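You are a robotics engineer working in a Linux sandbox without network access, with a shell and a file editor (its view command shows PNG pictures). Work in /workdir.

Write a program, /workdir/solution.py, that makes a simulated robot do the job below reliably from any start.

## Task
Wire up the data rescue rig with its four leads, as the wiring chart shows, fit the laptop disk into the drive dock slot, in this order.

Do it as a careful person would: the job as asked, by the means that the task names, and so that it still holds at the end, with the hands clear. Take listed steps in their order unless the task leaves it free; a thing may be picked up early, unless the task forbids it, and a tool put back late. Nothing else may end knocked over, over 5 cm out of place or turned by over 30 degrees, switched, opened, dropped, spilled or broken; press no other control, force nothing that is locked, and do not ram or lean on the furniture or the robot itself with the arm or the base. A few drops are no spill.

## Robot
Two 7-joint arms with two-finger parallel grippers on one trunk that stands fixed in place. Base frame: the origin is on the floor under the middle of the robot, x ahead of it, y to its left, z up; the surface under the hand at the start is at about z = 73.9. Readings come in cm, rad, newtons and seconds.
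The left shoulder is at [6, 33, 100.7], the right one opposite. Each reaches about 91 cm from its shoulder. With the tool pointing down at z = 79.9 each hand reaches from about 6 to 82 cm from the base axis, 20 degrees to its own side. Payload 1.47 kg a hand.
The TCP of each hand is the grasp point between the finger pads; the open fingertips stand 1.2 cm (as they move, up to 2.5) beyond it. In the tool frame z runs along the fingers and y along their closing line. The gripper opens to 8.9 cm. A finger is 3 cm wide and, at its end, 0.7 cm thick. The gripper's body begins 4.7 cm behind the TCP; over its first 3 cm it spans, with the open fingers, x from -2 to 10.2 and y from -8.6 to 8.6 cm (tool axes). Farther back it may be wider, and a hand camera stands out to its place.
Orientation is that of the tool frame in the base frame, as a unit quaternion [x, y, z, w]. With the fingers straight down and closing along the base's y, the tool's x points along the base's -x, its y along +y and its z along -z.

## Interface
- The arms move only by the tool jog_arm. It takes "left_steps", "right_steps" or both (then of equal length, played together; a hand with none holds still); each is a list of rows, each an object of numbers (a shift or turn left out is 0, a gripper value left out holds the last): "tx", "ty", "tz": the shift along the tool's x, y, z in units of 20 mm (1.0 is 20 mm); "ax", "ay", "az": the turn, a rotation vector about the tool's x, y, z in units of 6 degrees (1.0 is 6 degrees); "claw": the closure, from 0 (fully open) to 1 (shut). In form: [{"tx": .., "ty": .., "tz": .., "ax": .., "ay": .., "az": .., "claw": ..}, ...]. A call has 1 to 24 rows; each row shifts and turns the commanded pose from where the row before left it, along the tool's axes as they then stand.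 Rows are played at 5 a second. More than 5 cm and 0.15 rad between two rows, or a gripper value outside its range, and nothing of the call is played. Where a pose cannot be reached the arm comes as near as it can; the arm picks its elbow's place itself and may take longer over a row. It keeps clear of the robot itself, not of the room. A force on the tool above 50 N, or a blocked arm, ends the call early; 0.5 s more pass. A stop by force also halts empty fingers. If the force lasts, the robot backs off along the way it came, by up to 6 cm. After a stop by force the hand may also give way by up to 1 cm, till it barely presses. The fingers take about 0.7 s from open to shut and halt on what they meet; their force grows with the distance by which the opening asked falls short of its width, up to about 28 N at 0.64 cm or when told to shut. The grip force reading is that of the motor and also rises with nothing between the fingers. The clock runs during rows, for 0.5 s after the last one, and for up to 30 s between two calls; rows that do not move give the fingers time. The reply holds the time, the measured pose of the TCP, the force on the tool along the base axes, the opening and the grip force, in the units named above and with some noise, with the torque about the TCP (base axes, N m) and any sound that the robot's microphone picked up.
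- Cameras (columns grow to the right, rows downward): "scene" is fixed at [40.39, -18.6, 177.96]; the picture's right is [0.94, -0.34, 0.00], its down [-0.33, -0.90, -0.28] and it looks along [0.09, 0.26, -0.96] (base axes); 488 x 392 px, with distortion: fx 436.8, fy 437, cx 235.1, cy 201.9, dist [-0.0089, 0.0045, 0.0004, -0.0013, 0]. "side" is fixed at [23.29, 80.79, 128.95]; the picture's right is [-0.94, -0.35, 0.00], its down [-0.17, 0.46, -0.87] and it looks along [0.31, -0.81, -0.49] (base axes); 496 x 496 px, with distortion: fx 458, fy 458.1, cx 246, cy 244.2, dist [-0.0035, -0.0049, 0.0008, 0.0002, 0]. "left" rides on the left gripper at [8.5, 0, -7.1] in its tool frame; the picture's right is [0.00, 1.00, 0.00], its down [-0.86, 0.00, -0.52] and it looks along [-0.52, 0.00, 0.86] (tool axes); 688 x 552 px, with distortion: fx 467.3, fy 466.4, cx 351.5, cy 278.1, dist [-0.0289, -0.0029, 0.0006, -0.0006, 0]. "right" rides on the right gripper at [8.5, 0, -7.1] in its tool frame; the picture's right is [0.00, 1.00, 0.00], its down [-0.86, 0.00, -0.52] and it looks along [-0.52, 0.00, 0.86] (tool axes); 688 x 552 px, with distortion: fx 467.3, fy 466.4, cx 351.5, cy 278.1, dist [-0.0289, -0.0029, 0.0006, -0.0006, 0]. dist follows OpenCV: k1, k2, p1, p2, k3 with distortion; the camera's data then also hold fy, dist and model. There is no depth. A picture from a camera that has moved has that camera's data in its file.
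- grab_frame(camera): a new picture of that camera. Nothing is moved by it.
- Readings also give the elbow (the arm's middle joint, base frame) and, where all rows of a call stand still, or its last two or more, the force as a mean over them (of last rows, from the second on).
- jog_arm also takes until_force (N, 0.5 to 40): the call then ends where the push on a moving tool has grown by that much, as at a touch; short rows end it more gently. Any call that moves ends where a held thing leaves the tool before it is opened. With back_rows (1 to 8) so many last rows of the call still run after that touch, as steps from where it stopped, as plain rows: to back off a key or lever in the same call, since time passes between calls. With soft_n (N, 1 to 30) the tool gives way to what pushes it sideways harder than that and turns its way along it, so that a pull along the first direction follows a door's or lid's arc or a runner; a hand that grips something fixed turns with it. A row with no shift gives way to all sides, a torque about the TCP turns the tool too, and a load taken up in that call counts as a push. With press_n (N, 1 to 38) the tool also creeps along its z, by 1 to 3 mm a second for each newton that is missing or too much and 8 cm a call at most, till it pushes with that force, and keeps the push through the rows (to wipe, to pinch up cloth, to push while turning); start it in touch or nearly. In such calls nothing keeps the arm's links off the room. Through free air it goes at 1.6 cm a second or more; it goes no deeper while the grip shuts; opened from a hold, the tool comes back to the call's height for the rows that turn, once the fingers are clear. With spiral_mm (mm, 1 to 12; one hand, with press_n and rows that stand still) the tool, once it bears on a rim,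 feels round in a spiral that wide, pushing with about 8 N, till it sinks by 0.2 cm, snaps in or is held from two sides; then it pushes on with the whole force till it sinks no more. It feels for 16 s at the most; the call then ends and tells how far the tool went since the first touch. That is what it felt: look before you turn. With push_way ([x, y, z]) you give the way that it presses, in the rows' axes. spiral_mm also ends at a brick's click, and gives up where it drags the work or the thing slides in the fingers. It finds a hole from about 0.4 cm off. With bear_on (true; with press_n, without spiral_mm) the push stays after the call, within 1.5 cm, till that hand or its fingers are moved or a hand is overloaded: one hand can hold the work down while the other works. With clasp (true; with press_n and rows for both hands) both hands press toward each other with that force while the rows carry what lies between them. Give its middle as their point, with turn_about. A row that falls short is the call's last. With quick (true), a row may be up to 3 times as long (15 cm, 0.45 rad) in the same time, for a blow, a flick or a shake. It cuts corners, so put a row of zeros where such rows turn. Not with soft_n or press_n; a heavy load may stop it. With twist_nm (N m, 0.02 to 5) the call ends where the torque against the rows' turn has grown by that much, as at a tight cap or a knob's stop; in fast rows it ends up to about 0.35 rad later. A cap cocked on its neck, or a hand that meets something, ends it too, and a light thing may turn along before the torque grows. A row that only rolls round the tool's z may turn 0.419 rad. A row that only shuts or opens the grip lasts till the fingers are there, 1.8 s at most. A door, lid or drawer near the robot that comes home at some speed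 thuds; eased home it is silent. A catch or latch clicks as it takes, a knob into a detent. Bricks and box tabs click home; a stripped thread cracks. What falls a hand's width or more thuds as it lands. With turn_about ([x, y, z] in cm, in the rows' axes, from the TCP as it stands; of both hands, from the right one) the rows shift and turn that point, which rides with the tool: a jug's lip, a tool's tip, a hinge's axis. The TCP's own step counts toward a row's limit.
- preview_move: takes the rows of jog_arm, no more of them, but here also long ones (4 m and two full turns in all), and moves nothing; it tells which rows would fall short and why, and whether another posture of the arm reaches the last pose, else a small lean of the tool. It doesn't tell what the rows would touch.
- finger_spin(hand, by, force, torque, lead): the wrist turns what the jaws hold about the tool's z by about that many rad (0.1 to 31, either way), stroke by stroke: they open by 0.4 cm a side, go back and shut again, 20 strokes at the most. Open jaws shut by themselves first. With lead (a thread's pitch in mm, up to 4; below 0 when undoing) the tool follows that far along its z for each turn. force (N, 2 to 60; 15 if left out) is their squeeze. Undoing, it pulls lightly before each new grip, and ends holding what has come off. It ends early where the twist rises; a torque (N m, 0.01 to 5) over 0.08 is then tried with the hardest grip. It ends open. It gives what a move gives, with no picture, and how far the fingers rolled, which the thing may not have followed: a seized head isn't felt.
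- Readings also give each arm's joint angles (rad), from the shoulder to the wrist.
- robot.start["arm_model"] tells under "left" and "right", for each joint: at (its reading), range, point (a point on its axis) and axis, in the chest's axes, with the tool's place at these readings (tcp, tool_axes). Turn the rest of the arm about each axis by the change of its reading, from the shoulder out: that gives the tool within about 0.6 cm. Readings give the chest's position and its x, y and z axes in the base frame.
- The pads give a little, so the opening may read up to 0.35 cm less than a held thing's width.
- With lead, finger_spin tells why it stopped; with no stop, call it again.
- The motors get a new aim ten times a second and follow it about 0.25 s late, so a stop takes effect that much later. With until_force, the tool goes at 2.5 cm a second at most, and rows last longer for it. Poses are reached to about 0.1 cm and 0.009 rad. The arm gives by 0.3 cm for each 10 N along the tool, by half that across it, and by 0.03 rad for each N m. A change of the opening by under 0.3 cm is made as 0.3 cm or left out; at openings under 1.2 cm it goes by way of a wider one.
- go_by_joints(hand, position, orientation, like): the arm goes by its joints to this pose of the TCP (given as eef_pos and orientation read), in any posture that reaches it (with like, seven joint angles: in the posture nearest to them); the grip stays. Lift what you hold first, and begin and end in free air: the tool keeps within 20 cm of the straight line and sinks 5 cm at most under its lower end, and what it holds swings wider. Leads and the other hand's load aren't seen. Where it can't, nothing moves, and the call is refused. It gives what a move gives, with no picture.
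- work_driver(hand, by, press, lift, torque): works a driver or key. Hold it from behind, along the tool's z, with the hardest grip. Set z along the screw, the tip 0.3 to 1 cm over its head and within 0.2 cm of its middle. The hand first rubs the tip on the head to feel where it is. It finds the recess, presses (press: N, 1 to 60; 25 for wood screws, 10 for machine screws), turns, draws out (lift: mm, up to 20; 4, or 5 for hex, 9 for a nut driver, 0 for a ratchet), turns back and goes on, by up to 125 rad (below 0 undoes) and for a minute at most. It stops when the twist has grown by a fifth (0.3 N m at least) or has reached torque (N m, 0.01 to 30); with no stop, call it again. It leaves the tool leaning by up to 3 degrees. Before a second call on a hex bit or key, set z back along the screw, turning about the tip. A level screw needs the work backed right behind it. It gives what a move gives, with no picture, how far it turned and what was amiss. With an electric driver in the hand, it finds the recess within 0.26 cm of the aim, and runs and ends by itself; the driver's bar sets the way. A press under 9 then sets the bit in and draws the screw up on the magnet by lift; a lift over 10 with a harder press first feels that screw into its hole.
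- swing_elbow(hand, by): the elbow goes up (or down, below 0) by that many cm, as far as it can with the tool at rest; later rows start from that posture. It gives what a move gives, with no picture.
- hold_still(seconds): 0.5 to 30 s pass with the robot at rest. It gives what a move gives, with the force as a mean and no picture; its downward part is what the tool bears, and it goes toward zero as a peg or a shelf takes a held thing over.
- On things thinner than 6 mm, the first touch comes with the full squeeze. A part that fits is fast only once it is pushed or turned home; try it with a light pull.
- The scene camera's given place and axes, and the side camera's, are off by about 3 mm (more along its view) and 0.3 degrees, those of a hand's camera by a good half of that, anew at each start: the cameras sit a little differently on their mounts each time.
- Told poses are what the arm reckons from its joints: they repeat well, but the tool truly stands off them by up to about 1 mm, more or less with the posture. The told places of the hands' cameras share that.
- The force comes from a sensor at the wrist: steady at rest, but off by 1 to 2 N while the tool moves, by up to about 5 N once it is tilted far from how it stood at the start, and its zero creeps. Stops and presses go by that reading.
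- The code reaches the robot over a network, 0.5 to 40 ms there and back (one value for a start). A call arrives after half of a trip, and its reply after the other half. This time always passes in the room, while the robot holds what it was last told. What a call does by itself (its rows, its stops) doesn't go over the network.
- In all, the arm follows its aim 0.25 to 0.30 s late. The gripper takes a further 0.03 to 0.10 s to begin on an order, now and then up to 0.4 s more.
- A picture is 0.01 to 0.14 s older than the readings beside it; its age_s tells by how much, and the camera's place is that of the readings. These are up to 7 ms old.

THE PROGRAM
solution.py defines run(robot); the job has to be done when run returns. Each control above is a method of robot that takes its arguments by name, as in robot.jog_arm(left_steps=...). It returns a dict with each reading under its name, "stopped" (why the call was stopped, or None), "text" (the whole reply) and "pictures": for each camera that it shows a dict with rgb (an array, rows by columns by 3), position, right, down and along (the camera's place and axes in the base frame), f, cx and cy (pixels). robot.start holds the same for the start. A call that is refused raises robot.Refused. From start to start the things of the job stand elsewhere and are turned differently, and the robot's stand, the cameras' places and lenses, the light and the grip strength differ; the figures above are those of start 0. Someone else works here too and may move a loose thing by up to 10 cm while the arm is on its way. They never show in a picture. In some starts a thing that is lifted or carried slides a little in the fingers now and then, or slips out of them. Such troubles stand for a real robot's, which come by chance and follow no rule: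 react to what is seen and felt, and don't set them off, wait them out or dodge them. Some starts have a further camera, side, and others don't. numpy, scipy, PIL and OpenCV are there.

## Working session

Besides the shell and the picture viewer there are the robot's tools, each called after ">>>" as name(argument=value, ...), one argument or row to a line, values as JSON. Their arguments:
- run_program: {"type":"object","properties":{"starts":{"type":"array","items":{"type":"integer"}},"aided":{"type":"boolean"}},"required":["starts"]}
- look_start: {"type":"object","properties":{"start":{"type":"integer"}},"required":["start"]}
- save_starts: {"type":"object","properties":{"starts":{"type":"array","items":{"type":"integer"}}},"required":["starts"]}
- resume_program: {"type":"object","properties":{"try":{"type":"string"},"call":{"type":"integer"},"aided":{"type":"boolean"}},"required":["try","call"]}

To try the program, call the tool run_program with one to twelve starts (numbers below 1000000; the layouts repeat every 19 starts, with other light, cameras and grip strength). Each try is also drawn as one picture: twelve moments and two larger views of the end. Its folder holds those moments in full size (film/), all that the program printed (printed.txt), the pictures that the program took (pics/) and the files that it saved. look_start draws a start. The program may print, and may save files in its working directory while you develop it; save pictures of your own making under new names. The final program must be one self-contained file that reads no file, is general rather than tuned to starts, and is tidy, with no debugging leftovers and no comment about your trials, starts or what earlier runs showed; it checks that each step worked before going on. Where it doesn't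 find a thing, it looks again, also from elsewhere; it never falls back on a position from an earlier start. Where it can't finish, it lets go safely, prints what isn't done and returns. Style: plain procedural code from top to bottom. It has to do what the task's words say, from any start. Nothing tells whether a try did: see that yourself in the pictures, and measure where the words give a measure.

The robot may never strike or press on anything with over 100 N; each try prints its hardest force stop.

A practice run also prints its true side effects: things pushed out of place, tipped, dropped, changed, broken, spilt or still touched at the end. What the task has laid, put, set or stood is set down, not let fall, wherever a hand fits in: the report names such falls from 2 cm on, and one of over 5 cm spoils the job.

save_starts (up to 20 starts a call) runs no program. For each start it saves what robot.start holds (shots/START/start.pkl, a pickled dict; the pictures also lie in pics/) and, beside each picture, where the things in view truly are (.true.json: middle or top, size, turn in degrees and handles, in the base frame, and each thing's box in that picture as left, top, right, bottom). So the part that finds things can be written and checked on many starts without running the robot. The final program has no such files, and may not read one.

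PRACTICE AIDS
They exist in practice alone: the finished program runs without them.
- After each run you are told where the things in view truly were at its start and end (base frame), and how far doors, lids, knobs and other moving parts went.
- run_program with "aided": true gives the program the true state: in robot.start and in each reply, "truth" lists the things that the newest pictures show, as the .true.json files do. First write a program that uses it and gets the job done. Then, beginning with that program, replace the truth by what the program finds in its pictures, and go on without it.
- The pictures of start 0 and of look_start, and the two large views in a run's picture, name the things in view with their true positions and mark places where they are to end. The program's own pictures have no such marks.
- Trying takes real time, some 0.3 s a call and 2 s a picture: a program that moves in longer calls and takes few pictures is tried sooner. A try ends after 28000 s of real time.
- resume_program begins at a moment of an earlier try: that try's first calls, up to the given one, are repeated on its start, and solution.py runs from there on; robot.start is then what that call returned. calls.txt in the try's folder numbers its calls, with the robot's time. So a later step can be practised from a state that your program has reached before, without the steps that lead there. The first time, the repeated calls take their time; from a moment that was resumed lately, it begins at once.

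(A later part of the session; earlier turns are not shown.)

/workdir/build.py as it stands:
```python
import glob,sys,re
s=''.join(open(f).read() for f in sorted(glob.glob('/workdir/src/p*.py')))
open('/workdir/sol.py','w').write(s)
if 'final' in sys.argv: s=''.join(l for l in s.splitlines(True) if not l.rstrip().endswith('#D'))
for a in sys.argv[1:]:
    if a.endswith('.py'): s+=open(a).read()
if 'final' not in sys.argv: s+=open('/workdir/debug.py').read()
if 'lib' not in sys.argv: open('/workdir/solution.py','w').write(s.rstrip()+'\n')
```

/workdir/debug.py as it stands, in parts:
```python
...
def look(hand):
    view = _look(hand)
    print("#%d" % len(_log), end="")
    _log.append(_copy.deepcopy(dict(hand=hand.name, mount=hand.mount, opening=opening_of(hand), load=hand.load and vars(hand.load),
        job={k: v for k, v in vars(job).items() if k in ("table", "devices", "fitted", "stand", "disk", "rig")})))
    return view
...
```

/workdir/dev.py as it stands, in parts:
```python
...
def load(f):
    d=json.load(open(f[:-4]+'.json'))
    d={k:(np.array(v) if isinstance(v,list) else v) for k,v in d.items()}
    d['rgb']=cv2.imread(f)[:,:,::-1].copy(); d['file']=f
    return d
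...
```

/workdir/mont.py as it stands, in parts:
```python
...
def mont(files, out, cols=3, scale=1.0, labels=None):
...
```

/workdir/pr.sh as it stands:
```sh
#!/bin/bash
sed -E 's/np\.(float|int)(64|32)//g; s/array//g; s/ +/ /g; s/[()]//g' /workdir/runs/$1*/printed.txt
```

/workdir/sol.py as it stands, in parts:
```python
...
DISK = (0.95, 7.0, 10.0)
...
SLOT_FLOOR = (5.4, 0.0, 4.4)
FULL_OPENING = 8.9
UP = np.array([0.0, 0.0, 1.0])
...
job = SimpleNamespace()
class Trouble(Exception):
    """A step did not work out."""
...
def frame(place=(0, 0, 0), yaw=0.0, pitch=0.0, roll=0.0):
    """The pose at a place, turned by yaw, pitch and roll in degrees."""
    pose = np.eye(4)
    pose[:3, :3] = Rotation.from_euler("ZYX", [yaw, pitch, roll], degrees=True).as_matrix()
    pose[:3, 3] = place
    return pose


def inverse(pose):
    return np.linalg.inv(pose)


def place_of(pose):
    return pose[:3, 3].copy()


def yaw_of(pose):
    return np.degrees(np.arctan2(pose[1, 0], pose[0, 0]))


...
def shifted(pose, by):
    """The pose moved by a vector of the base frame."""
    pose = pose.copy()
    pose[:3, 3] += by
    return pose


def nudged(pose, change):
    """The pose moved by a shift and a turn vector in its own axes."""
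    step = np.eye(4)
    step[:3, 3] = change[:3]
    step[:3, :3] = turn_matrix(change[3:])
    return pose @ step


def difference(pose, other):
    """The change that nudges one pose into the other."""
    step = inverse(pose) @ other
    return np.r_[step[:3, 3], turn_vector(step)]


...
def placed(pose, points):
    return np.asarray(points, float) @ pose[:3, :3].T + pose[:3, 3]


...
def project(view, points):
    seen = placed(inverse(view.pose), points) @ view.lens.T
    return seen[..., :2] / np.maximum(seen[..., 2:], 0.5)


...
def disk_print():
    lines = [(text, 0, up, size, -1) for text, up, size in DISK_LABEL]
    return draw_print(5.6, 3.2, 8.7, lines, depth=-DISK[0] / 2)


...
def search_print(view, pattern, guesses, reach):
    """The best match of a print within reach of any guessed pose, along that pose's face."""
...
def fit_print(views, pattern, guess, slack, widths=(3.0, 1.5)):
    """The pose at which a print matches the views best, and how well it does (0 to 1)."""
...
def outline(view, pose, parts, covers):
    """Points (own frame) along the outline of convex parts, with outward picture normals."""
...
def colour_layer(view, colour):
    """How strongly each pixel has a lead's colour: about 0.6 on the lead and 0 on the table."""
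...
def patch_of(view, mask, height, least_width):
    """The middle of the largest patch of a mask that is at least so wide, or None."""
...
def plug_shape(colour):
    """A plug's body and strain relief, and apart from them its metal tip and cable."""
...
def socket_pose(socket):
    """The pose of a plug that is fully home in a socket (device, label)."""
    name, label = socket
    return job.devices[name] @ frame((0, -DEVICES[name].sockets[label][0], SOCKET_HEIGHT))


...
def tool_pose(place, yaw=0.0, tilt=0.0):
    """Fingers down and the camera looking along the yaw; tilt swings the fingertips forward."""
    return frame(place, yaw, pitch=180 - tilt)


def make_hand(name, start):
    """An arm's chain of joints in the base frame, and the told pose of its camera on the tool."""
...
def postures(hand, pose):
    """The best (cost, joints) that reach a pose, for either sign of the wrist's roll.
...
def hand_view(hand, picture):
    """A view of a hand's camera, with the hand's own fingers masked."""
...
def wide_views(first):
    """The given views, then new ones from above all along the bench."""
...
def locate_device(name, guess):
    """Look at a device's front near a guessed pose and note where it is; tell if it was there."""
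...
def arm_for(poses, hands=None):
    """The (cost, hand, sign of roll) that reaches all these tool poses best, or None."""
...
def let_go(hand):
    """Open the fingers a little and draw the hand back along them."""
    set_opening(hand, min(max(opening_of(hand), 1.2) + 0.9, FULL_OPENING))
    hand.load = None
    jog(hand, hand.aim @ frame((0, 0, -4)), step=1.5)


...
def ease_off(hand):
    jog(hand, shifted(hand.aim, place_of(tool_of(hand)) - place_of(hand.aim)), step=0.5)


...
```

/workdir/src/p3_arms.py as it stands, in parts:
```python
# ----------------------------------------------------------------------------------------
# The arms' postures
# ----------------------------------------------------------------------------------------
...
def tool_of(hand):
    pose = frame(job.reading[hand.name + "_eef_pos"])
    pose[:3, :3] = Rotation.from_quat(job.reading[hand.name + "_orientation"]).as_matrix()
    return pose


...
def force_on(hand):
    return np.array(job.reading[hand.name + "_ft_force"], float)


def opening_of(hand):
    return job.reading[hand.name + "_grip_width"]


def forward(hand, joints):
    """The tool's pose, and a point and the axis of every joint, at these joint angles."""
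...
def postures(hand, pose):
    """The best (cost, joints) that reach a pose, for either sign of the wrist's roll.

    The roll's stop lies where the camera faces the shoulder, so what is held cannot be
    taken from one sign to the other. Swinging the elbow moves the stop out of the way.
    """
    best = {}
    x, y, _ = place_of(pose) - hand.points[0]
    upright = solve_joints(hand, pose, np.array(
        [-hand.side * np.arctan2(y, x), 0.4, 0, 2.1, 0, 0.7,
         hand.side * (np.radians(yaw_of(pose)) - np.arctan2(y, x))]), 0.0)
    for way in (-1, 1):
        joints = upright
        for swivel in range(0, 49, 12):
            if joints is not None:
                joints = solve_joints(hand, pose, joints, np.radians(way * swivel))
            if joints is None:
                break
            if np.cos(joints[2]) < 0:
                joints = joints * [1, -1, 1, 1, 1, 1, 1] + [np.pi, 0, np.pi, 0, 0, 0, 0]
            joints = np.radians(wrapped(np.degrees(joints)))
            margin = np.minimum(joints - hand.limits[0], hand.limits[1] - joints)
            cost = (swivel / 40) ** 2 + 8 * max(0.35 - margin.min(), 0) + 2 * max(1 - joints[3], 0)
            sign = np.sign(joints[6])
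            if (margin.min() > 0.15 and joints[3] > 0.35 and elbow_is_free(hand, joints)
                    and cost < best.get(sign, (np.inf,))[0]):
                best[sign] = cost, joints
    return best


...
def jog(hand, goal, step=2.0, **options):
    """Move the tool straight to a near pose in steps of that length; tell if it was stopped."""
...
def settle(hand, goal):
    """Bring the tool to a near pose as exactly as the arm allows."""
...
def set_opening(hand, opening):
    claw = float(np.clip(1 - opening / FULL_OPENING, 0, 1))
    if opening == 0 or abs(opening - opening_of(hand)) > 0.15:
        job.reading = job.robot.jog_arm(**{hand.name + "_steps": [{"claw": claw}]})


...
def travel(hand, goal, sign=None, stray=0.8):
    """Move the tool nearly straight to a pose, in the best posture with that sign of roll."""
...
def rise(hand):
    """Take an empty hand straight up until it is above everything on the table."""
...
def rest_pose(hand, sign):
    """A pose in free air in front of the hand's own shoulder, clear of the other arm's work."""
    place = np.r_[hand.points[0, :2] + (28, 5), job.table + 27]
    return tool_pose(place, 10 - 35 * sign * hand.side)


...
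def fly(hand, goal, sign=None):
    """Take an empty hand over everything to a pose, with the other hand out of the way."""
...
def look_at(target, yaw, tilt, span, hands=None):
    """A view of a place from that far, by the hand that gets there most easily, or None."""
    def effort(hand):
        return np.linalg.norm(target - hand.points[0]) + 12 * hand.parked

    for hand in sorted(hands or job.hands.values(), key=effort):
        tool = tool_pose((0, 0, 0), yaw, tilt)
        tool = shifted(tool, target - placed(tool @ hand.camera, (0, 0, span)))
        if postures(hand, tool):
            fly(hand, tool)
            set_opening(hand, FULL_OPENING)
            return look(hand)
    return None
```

```bash
cd /workdir; ./pr.sh 009_start26 | grep -v "again\|found" | cut -c1-150 | sed -n 9,200p; echo; ./pr.sh 009_start28 | grep  "MOVE\|Note\|Not\|grasp\|STOP\|SOUND\|snap\|blocked\|unsure" | cut -c1-150
```

```text
#8disk [46.98 29.46 76.81] [49.84 31.54 75.43] 125.2 0.81
63 MOVE red 'POWER UNIT', '12 V OUT'
 grasp left -1 2.0, 0, 0, 1.5, 0, 9.0 True 0.2
 gripped above 0.06 excess 0.00 27.9
#13 held [-0.09 0.01 0.16 -0. -4.52 0.06] 0.95 1.2
#14 held [-0.1 0.01 0.1 0. 0.93 0.07] 1.0 1.2
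#15 held [-0.09 0.02 0.11 -0. -2.79 0.24] 0.98 1.2
 socket [0.02 0.08] 0.95
0.83:2 0.69:3 0.58:7 0.43:12 0.32:16 -0.06:11 snap [-11.2 -1.9 -0.5]
106 MOVE blue 'RESCUE COMPUTER', 'SOURCE'
 grasp left -1 2.5, 0, 0, 1.5, 0, 1.8 True 0.6
 gripped above 0.04 excess -0.02 27.9
#19 held [ 0.06 0. 0.01 0. -2.66 -0.02] 0.95 1.68
#20 held [-0.04 0. 0.04 0. -0.1 -0.03] 0.96 1.68
#21 held [-0.08 0.01 0.18 0. -2.58 0.16] 0.94 1.68
 socket [-0.02 0.06] 0.91
0.78:1 0.59:5 0.45:7 0.24:9 0.00:9 snap [-8.7 0. 0.4]
140 MOVE black 'SMALL MONITOR', 'VIDEO'
 grasp right 1 2.0, 0, 0, 1.5, 0, 8.3 True 0.4
 gripped above 0.09 excess -0.02 28.3
#25 held [ 0.23 0. 0.08 0. -0.62 0.15] 0.97 2.08
#26 held [ 0.21 -0. 0.1 0. -1.51 0.13] 0.97 2.08
#27 held [ 0.2 -0.01 0.09 0. -0.62 0.05] 0.94 2.08
 socket [0. 0.02] 0.91
0.90:6 0.82:10 0.66:15 0.52:15 0.21:13 snap [-12.7 -1.5 0.2]
177 MOVE yellow 'RESCUE COMPUTER', 'NETWORK'
 grasp right 1 2.5, 22, 0, 1.5, 0, 5.7 False 6.9
 gripped above 0.19 excess 0.00 28.3
#32 held [-0.12 -0.01 0.08 -0. -0.17 -0.18] 0.92 1.6
217 MOVE yellow 'RESCUE COMPUTER', 'NETWORK'
 grasp right 1 2.0, 10, 0, 1.5, 0, 6.2 True 3.3
 gripped above 0.12 excess 0.00 27.2
#36 held [ 0.01 -0.01 0.06 -0. -0.18 -0.13] 0.93 1.6
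#37 held [ 0.01 0. 0.22 0. -4.24 0.09] 0.92 1.6
#38 held [ 0.05 -0.01 0.21 0. -5.39 -0.34] 0.9 1.6
 socket [0.05 0.15] 0.74
1.09:1 0.93:4 0.65:4 0.50:9 0.33:9 0.04:10 snap [-9.5 -1.3 0.1]
255 MOVE blue None
 grasp left -1 2.0, 0, 0, 1.5, 0, 1.7 False 0.0
 gripped above 0.07 excess -0.02 28.1
#42 held [ 0. -0. 0.02 -0. -1.35 -0.17] 0.87 1.68
288 MOVE red 'DRIVE DOCK', '12 V IN'
 grasp right -1 2.5, 10, 0, 1.5, 0, 7.0 True 1.8
 gripped above 0.13 excess 0.00 28.1
#47 held [-0.18 0.01 0.14 -0. 0.01 0.19] 0.99 1.2
#48 held [-0.04 -0.01 0.15 -0. -2.21 -0.14] 0.9 1.2
#49 held [-0.46 0.03 0.36 0. 2.46 0.08] 0.81 1.2
 socket [0.08 0.12] 0.93
0.83:1 0.66:4 0.64:10 0.39:13 0.30:16 -0.03:13 snap [-13.3 -2. 1.5]
341 MOVE blue 'DRIVE DOCK', 'DATA'
 grasp left -1 2.0, 0, 0, 1.5, 0, 2.6 True 0.0
 gripped above 0.06 excess 0.02 28.3
#52 held [ 0.04 0.01 0.05 0. -0.84 0.13] 0.88 1.72
#53 held [ 0.07 0.01 0. 0. -0.57 0.33] 0.94 1.72
#54 held [ 0.05 0.02 0.04 -0. -1.16 0.32] 0.94 1.72
 socket [0.02 0.09] 0.96
0.76:2 0.62:4 0.42:9 0.29:9 -0.00:8 snap [-8.2 -1. 1. ]
381 MOVE black None
 grasp right 1 2.0, 0, 0, 1.5, 0, 9.0 False 0.4
 gripped above 0.10 excess -0.02 27.9
#58 held [ 0.26 -0.01 0.07 -0. -0.6 0.01] 0.97 2.08
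424 MOVE yellow 'BACKUP SERVER', 'NETWORK'
 grasp right 1 4.9, 22, 0, 0.7, 35, 1.3 False 18.8
 gripped above 0.18 excess -1.32 28.4
#62 held [ 0. -0. -0. -0. -0. -0.] 0.0 0.28
 carry at 7.2
483 MOVE yellow 'BACKUP SERVER', 'NETWORK'
 grasp right 1 2.5, 0, 0, 1.5, 0, 3.7 True 1.3
 gripped above 0.10 excess 0.00 27.5
#68 held [-0.28 -0.01 0.06 -0. 10.64 -0.01] 0.91 1.6
#69 held [-0.22 0. -0.01 -0. 13.07 0.27] 0.96 1.6
#70 held [-0.21 -0. -0.03 -0. 12.9 0.18] 0.99 1.6
 socket [0.06 0.03] 0.81
1.12:-0 0.89:2 0.87:12 blocked [-12.2 -0.4 5.1]
1.12:0 0.77:1 0.67:4 0.62:13 0.52:16 0.49:22 0.43:29 0.41:31 0.38:32 0.34:34 0.25:38 0.20:38 0.07:38 -0.72:18 unsure [-18. -3.4 -7.6]
P1.32:-0 P1.10:0 P0.89:-0 P0.67:-1 P0.56:-0 P0.39:3 P0.38:7 P0.34:11 P0.33:16 P0.32:21 P-0.01:20 snapP-0.02:24 P-0.03:30 P-0.04:37 P-0.05:43 
557 MOVE black 'RESCUE COMPUTER', 'VIDEO'
 grasp right 1 2.0, 10, 0, 1.5, 0, 4.3 True 3.6
 gripped above 0.14 excess -0.02 28.4
#73 held [-0.03 -0. 0.08 0. 0.23 0.14] 0.89 2.08
 carry at 6.4
#74 held [-0.05 -0. 0.06 -0. -1.86 0.06] 0.92 2.08
#75 held [-0.07 -0.01 0.04 0. -0.85 0.01] 0.89 2.08
 socket [0.07 0.16] 0.89
0.84:2 0.65:8 0.53:11 0.24:12 0.01:13 snap [-13. -2.4 1.3]
#77 held disk [ 0.01 0.18 -0.09 1.39 -0.28 1.89] 0.79
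#78 held disk [-0.03 0.2 -0.01 1.51 0.38 2.12] 0.82
#79 held disk [-0.32 0.62 0.53 5.88 -0.81 5.48] -0.05
 disk down [ 0.02 -0.04 4.01] [ 0.8 0.1 -0.2]
 disk down [ 0.05 -0.06 4.01] [-1.8 0.8 6.7] .0, 0.0], [-0.0002, 0.0, 1.0]]

 END 8 626 

58 MOVE red 'DRIVE DOCK', '12 V IN'
Note: a pose is out of the right arm's reach
66 MOVE red 'DRIVE DOCK', '12 V IN'
 grasp left 1 2.0, 0, 0, 1.5, 0, 2.6 True 1.5
0.81:3 0.68:5 0.50:10 0.44:12 0.08:11 snap [-11. 1.5 -0.5]
120 MOVE red 'POWER UNIT', '12 V OUT'
 grasp left -1 2.0, 0, 0, 1.5, 0, 3.5 True 0.8
0.94:2 0.83:8 0.81:15 0.57:14 0.47:20 0.05:15 snap [-15.3 1.4 -0.5]
162 MOVE blue 'RESCUE COMPUTER', 'SOURCE'
 grasp right -1 2.5, 0, 0, 1.5, 0, 4.3 True 0.2
0.71:-0 0.55:4 0.44:7 0.43:9 0.33:12 0.19:14 -0.13:13 snap [-13.4 0.7 -0.1]
208 MOVE blue 'DRIVE DOCK', 'DATA'
 grasp left -1 2.0, 0, 0, 1.5, 0, 3.2 True 0.1
0.81:4 0.66:6 0.63:12 0.43:12 0.42:18 0.05:14 snap [-14.4 0.7 0.7]
240 MOVE black 'SMALL MONITOR', 'VIDEO'
 grasp right -1 2.0, 0, 0, 1.5, 0, 4.4 True 0.4
Note: a pose is out of the right arm's reach
276 MOVE black 'SMALL MONITOR', 'VIDEO'
 grasp right -1 2.0, 0, 0, 1.5, 0, 4.0 True 0.6
Note: a pose is out of the right arm's reach
307 MOVE yellow 'RESCUE COMPUTER', 'NETWORK'
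 grasp left -1 2.5, 0, 0, 1.5, 0, 3.8 True 0.2
1.10:0 0.94:3 0.66:4 0.60:6 0.52:11 0.32:12 0.04:11 snap [-11.2 1.8 1.1]
351 MOVE black 'SMALL MONITOR', 'VIDEO'
 grasp right -1 2.0, 0, 0, 1.5, 0, 4.1 True 0.6
Note: a pose is out of the right arm's reach
383 MOVE black 'SMALL MONITOR', 'VIDEO'
 grasp right -1 2.0, 0, 0, 1.5, 0, 4.3 True 0.6
Note: a pose is out of the right arm's reach
415 MOVE yellow 'BACKUP SERVER', 'NETWORK'
 grasp right -1 4.9, 10, 0, 1.5, 50, 0.9 False 14.7
458 MOVE yellow 'BACKUP SERVER', 'NETWORK'
 grasp left -1 2.0, 0, 0, 1.5, 0, 4.6 True 0.8
Note: the left arm refused a move: it found no way there; nothing moved
 SOUND heard: thud
532 MOVE yellow 'BACKUP SERVER', 'NETWORK'
 grasp left -1 2.0, 10, 0, 1.5, 0, 3.1 True 0.8
Note: the left arm refused a move: it found no way there; nothing moved
 STOP jog_arm stopped in row 5 left hand: the held thing left the tool; the commanded pose is now the measured one
```

View /workdir/runs/009_start26/film.png

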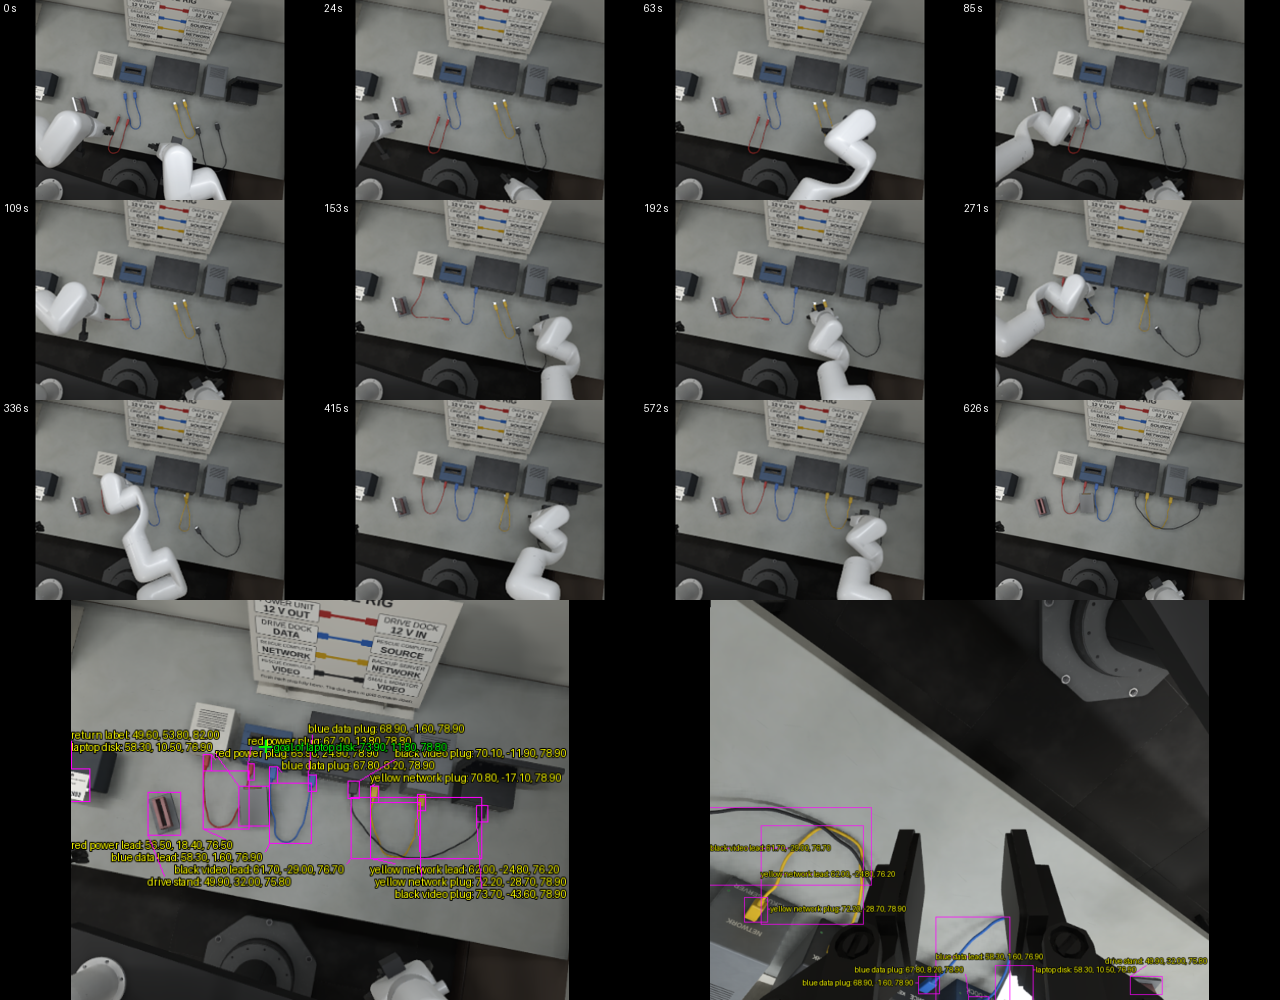

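```bash
cd /workdir && cat > rp.py <<'E'
import sol,pickle,glob,re,dev,os,sys; from sol import *; from mont import mont
np.set_printoptions(precision=2,suppress=True,linewidth=170,legacy="1.25")
def setup(run):
    global F,LOG
    D=glob.glob(f'runs/{run}')[0]; d=pickle.load(open('shots/0/start.pkl','rb'))
    vars(job).update(reading=d,fitted={},views=[],shifts=Counter(),devices={},stand=None,disk=None,table=74)
    job.hands={n:make_hand(n,d) for n in ('right','left')}
    LOG=pickle.load(open(D+'/log.pkl','rb'))
    F=[f for f in sorted(glob.glob(D+'/pics/*.png'),key=lambda f:int(f.split('/')[-1].split('_')[0])) if '/000_' not in f]
    return LOG
def view(i):
    e=LOG[i]; h=job.hands[e['hand']]; job.reading[h.name+'_grip_width']=e['opening']; h.mount=e['mount']; vars(job).update(e['job'])
    if 'reading' in e: job.reading.update(e['reading'])
    for n,a in e.get('arms',{}).items(): vars(job.hands[n]).update(a)
    h.load=e['load'] and SimpleNamespace(**e['load'])
    v=hand_view(h,dev.load(F[i])); v.hand=h; return v
def pic(v,layer=None,pose=None,colour=None,z=3,half=110,pts=None):
    a=(v.rgb.clip(0,1.2)/1.2)**.6 if layer is None else np.dstack([layer.clip(0,1)]*3)
    im=cv2.resize((a[:,:,::-1]*255).astype(np.uint8),None,fx=z,fy=z,interpolation=cv2.INTER_CUBIC)
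    if colour:
        for p in project(v,placed(pose,outline(v,pose,*plug_shape(colour))[0])): cv2.circle(im,(int((p[0]+.5)*z),int((p[1]+.5)*z)),1,(0,255,0),-1)
    if pts is not None:
        for p in project(v,pts): cv2.circle(im,(int((p[0]+.5)*z),int((p[1]+.5)*z)),1,(255,0,255),-1)
    if pose is not None:
        c=project(v,placed(pose,(-1.8,0,0)))*z; im=cv2.getRectSubPix(im,(int(1.3*half*z),2*half*z),tuple(map(float,c)))
    return im[::-1,::-1].copy()
if __name__=='__main__':
    setup(sys.argv[1]); I=eval(sys.argv[2])
    mont([pic(view(i),z=1) for i in I],'v/a.png',int(sys.argv[3]) if len(sys.argv)>3 else 3,float(sys.argv[4]) if len(sys.argv)>4 else .7,labels=[f"{i} call {F[i].split('/')[-1][:3]}" for i in I])
E
python rp.py 009_start26 "[77,78,79,59,60,62,66,68,70]"
```

```text
(no output)
```

View /workdir/v/a.png

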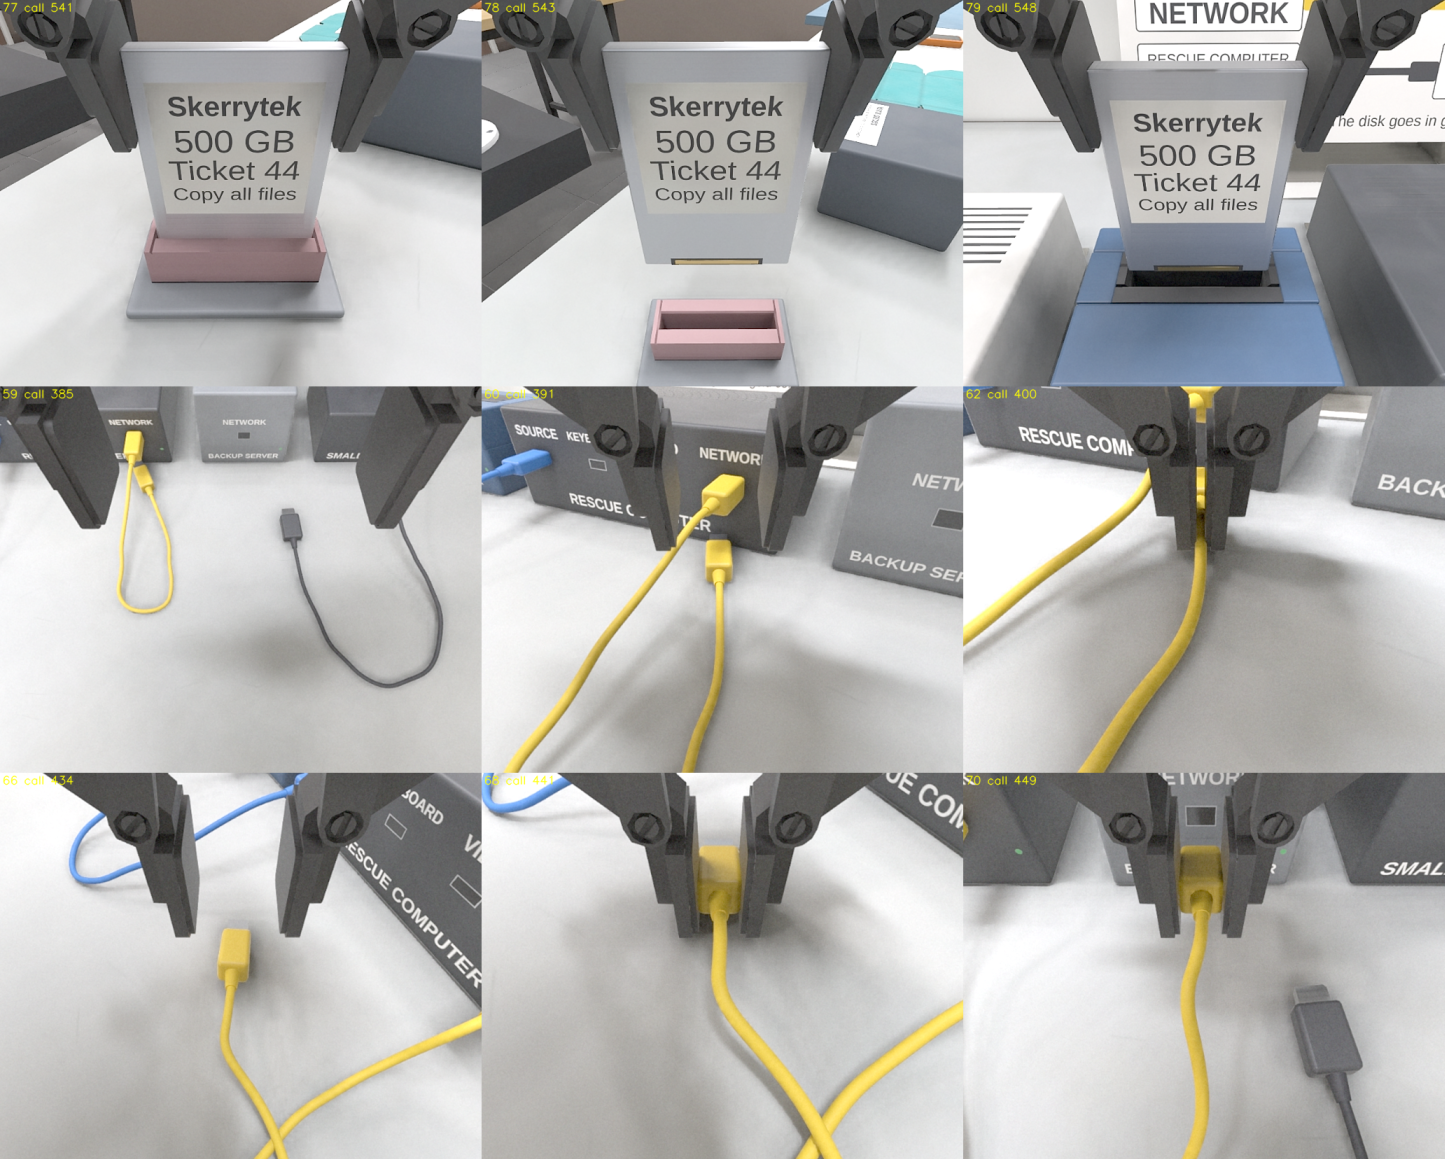

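```bash
cd /workdir && ./pr.sh 009_start28 | tail -32 | cut -c1-170; cat > t5.py <<'E'
from rp import *
R=pickle.load(open('v/R.pkl','rb'))
for i in range(19):
    d=pickle.load(open(f'shots/{i}/start.pkl','rb')); vars(job).update(reading=d,fitted={}); job.table,job.devices,job.disk=R[i]; job.rig=job.devices['DRIVE DOCK']
    job.hands={n:make_hand(n,d) for n in ('right','left')}
    if i==0: print(job.hands['right'].limits)
    o=f'{i:2d} '
    for s in (('RESCUE COMPUTER','NETWORK'),('BACKUP SERVER','NETWORK'),('SMALL MONITOR','VIDEO')):
        P=socket_pose(s); o+=' |(%d,%d)'%tuple(P[:2,3])
        for h in job.hands.values():
            op=[postures(h,tool_pose(placed(P,(x,0,2.2)),yaw_of(P))) for x in (-2,-8.3)]
            o+=' '+h.name[0]+':'+' '.join('/'.join('%.1f'%q[g][0] if g in q else '-' for q in op) for g in ((-1,1) if h.side<0 else (-1,)))
    print(o)
E
python t5.py
```

```text
 carry at 6.2
#59 found yellow [[-11.11, -16.77], 73, 1.72]
458 MOVE yellow 'BACKUP SERVER', 'NETWORK'
#60 again [-0.06 0.16 -4. ] 1.9 free [-0.08 -0. -0.01 -1.41 5.54 0.29] 1.0
#61 again [0.18 0.02 0.8 ] 1.83 free [-0.19 -0.01 -0.09 -0.45 8.73 -0.21] 1.0
 grasp left -1 2.0, 0, 0, 1.5, 0, 4.6 True 0.8
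#62 again [-0.04 -0.01 -0.14] 1.84 free [-0.22 0. -0.01 0.26 8.82 -0.04] 0.99
 gripped above 0.11 excess 0.00 27.9
#63 held [-0.26 -0.01 0.03 0. 8.54 -0.26] 0.91 1.6
Note: the left arm refused a move: it found no way there; nothing moved
 SOUND heard: thud
#64#65#66 found yellow [[ -7.72, -18.36], 47, 1.86]
532 MOVE yellow 'BACKUP SERVER', 'NETWORK'
#67 again [ 0.22 0.17 -5. ] 1.82 free [-0.09 0. -0.13 -0.22 8.25 0.46] 1.0
#68 again [0.18 0.04 1.14] 1.69 free [-0.3 -0.01 -0.15 -1.04 12.78 -0.16] 1.0
 grasp left -1 2.0, 10, 0, 1.5, 0, 3.1 True 0.8
#69 again [ 0.17 -0.02 0.23] 1.36 free [-0.51 -0. -0.06 0.08 12.99 -0.55] 1.0
 gripped above 0.15 excess 0.00 27.8
#70 held [-0.62 0. 0.12 -0. 13.24 -0.23] 0.93 1.6
 carry at 6.4
Note: the left arm refused a move: it found no way there; nothing moved
#71 found yellow [[ -6.36, -19.4 ], 36, 1.47]
#72 disk again [ 0.08 -0.05 -0.04 0. 0. 0.05] 0.79
#73 held disk [ 0.19 0.29 -0.07 2.3 -0.23 3.2 ] 0.73
 STOP jog_arm stopped in row 5 left hand: the held thing left the tool; the commanded pose is now the measured one
 jog short stopped in row 5 left hand: the held thing left the tool; the commanded pose is now the measured one [-0.11 -0.08 -1.8 ]
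#74 held disk [ 1.37 1.55 0.82 12.4 -18.21 7.74] 0.15
#75 held disk [-2.09 1.64 1.53 15.08 0.75 12.28] 0.17
 disk down [ 0.07 -0.03 -0.63] [-0.3 0.2 -0.1]
 disk down [ 0.1 0.02 -1.25] [-0.3 0.4 0.1] 0, 1.0, 0.0], [0.0, 0.0, 1.0]]

 END 5 608 
[[-3.05 -2.02 -3.05 -0.05 -3.05 -1.66 -3.05]
 [ 3.05  2.06  3.05  3.16  3.05  3.11  3.05]]
 0  |(62,-5) r:0.0/0.0 -/- l:0.0/0.0 |(62,-17) r:0.1/0.1 2.5/2.1 l:-/0.1 |(62,-32) r:1.0/0.5 0.8/0.4 l:-/-
 1  |(57,-26) r:0.4/0.1 1.1/0.9 l:-/- |(57,-38) r:0.8/0.8 0.4/0.4 l:-/- |(56,-53) r:2.9/2.7 0.1/0.1 l:-/-
 2  |(57,-23) r:0.1/0.1 2.1/2.0 l:-/0.2 |(55,-35) r:0.4/0.4 0.8/0.7 l:-/- |(54,-50) r:1.6/1.4 0.1/0.1 l:-/-
 3  |(59,-15) r:0.1/0.0 -/- l:0.3/0.0 |(58,-27) r:0.4/0.1 1.3/1.1 l:-/- |(57,-42) r:0.9/1.3 0.4/0.4 l:-/-
 4  |(62,-17) r:0.4/0.1 1.9/1.5 l:-/0.2 |(63,-29) r:0.8/0.7 0.8/0.4 l:-/- |(64,-44) r:2.8/2.4 0.1/0.1 l:-/-
 5  |(56,-19) r:0.1/0.1 2.5/2.5 l:0.6/0.0 |(56,-31) r:0.4/0.4 0.8/0.8 l:-/- |(54,-46) r:1.4/1.3 0.2/0.1 l:-/-
 6  |(63,-14) r:0.0/0.0 -/- l:-/0.0 |(62,-25) r:0.1/0.1 2.2/1.9 l:-/- |(60,-40) r:1.0/0.6 0.6/0.4 l:-/-
 7  |(71,-17) r:0.8/0.4 2.7/1.9 l:-/- |(72,-28) r:1.8/1.1 1.1/0.8 l:-/- |(74,-43) r:-/- 0.4/0.1 l:-/-
 8  |(61,-14) r:0.1/0.1 -/2.9 l:0.5/0.0 |(61,-25) r:0.4/0.3 1.4/1.0 l:-/- |(60,-41) r:1.2/0.8 0.4/0.4 l:-/-
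 9  |(54,-11) r:0.0/0.0 -/- l:0.0/0.0 |(53,-22) r:0.1/0.1 1.9/1.9 l:0.7/0.0 |(52,-37) r:0.4/1.6 0.4/0.4 l:-/-
10  |(57,-12) r:0.0/0.0 -/- l:0.0/0.0 |(56,-23) r:0.1/0.1 1.4/1.4 l:-/0.3 |(56,-38) r:1.2/0.9 0.4/0.4 l:-/-
11  |(63,-12) r:0.1/0.0 -/- l:0.6/0.0 |(62,-24) r:0.4/0.1 1.8/1.4 l:-/- |(62,-39) r:0.9/1.2 0.4/0.4 l:-/-
12  |(62,-11) r:0.1/0.1 2.8/2.4 l:0.2/0.0 |(64,-22) r:0.5/0.4 1.1/0.8 l:-/- |(65,-37) r:2.0/1.5 0.4/0.2 l:-/-
13  |(65,-14) r:0.0/0.0 -/- l:-/0.0 |(64,-26) r:0.1/0.1 2.3/1.9 l:-/- |(62,-41) r:1.1/0.7 0.7/0.4 l:-/-
14  |(65,-17) r:0.1/0.1 -/2.9 l:-/0.8 |(65,-29) r:0.4/0.4 1.4/1.1 l:-/- |(64,-44) r:1.7/1.3 0.4/0.4 l:-/-
15  |(58,-8) r:0.0/0.0 -/- l:0.0/0.0 |(58,-19) r:0.1/0.1 1.9/1.6 l:-/0.0 |(58,-35) r:0.9/0.5 0.4/0.4 l:-/-
16  |(61,-12) r:0.1/0.0 -/- l:0.1/0.0 |(60,-23) r:0.3/0.1 1.6/1.4 l:-/- |(60,-39) r:1.3/1.0 0.4/0.4 l:-/-
17  |(61,-18) r:0.1/0.1 2.4/2.1 l:-/0.0 |(60,-30) r:0.4/0.4 0.8/0.8 l:-/- |(60,-45) r:1.7/1.4 0.2/0.1 l:-/-
18  |(60,-18) r:0.1/0.0 -/- l:-/0.0 |(59,-29) r:0.3/0.1 1.4/1.1 l:-/- |(57,-44) r:1.4/1.1 0.4/0.4 l:-/-
```

```bash
cd /workdir && python - <<'E'
p='src/p3_arms.py'; s=open(p).read()
old=s[s.index('            margin = np.minimum(joints - hand.limits[0]'):s.index('# ----------------------------------------------------------------------------------------\n# Moving')]
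new='''            margin = np.minimum(joints - hand.limits[0], hand.limits[1] - joints).min()
            room, sign = elbow_room(hand, joints), np.sign(joints[6])
            cost = ((swivel / 40) ** 2 + 8 * max(0.35 - margin, 0) + 20 * max(0.15 - margin, 0)
                    + 2 * max(1 - joints[3], 0) + 10 * max(0.5 - joints[3], 0) + max(4 - room, 0)
                    + 0.2 * max(-hand.side * pose[1, 3] - 8, 0))
            if (margin > 0.04 and joints[3] > 0.25 and room > 0
                    and cost < best.get(sign, (np.inf,))[0]):
                best[sign] = cost, joints
    return best


def elbow_room(hand, joints):
    """How much nearer the elbow may come to the wall at the monitor's end of the bench."""
    elbow = forward(hand, joints)[1][3]
    room = elbow[1] - job.hands["right"].points[0, 1] + 8
    monitor = job.devices.get("SMALL MONITOR")
    return room if monitor is None else max(room, placed(inverse(monitor), elbow)[1] + 14)


'''
s=s.replace(old,new)
s=s.replace('''    place = np.r_[hand.points[0, :2] + (28, 5), job.table + 27]
    return tool_pose(place, 10 - 35 * sign * hand.side)''','''    place = np.r_[hand.points[0, :2] + (25, 3 * hand.side), job.table + 27]
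    return tool_pose(place, (7 - 35 * sign) * hand.side)''')
s=s.replace('''        if postures(hand, tool):
            fly(hand, tool)''','''        if any(cost < 3.5 for cost, _ in postures(hand, tool).values()):
            fly(hand, tool)''')
open(p,'w').write(s)
p='debug.py'; s=open(p).read()
s=s.replace('''        job={k''','''        reading={k: v for k, v in job.reading.items() if k.startswith(("left_", "right_"))}, arms={n: dict(parked=h.parked, aim=h.aim) for n, h in job.hands.items()},
        job={k''')
open(p,'w').write(s)
E
cat > x_disk.py <<'E'

def held_disk(hand, hold):
    view = look(hand)
    about = frame((0, 0, 6))
    guesses = [view.tool @ hold @ about @ frame((depth, 0, 0), pitch=pitch) @ inverse(about) for depth in (0, -1, 1, 2) for pitch in (0, -12, 12)]
    pose = search_print(view, disk_print(), guesses, 3.0)[1]
    pose, score = fit_print([view], disk_print(), pose, [1, 0.3, 1, 0.05, 0.3, 0.05])
    change = difference(view.tool @ hold, pose)
    print("  held disk", change * [1, 1, 1, 57, 57, 57], round(score, 2))  #D
    return nudged(hold, change * [1, 0, 1, 0, 1, 0])

def wire_up(): pass

def dock_disk():
  for attempt in range(3):
    slot = job.devices["DRIVE DOCK"] @ frame(SLOT_FLOOR)
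    grip = tool_pose((0, 0, DISK[2] - 1.6), 0, 20)
    _, hand, sign = arm_for([job.disk @ grip, slot @ grip])
    rise(hand)
    set_opening(hand, FULL_OPENING)
    fly(hand, job.disk @ grip @ frame((0, 0, -7)), sign)
    view = look(hand)
    pose = search_print(view, disk_print(), [job.disk], 2.0)[1]
    pose, score = fit_print([view], disk_print(), pose, [1, 1, 1, 0, 0, 0.2])
    print("  disk again", difference(job.disk, pose) * [1, 1, 1, 57, 57, 57], round(score, 2))  #D
    if score < 0.55:
        raise Trouble("the disk is no longer where it was")
    jog(hand, pose @ grip, step=0.5, until_force=4)
    set_opening(hand, 0)
    print(job.reading["clock"], "gripped", opening_of(hand))
    hold = held_disk(hand, inverse(grip))
    over = shifted(slot @ inverse(hold), 5.3 * UP)
    try:
        if jog(hand, shifted(hand.aim, UP * (over[2, 3] - hand.aim[2, 3])), step=1.5): raise Trouble("lift")
        hold = held_disk(hand, hold)
        travel(hand, over, stray=0.5)
    except Trouble as t:
        print(job.reading["clock"], "LOST", t, place_of(hand.aim) - place_of(pose @ grip), opening_of(hand))
        look(hand); continue
    hold = held_disk(hand, hold)
    home = slot @ inverse(hold)
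    settle(hand, shifted(home, 4.0 * UP))
    jog(hand, shifted(home, -0.6 * UP), step=0.25, until_force=5)
    for _ in range(5):
        jog(hand, shifted(hand.aim, -0.4 * UP), step=0.25)
        print("  disk down", place_of(tool_of(hand)) - place_of(home), force_on(hand), "snap" in job.reading["text"])  #D
    ease_off(hand)
    held_disk(hand, hold)
    set_opening(hand, FULL_OPENING)
    let_go(hand)
    return

def find_rig(start_views):
    for view in wide_views(start_views):
        top = patch_of(view, colour_layer(view, "blue") > 0.22, job.table + 6, 3.2)
        if top is not None and locate_device("DRIVE DOCK", frame(top - (1, 0, 6))):
            break
    job.rig = job.devices["DRIVE DOCK"]
    job.table = job.rig[2, 3]
E
python build.py x_disk.py
```

```text
(no output)
```

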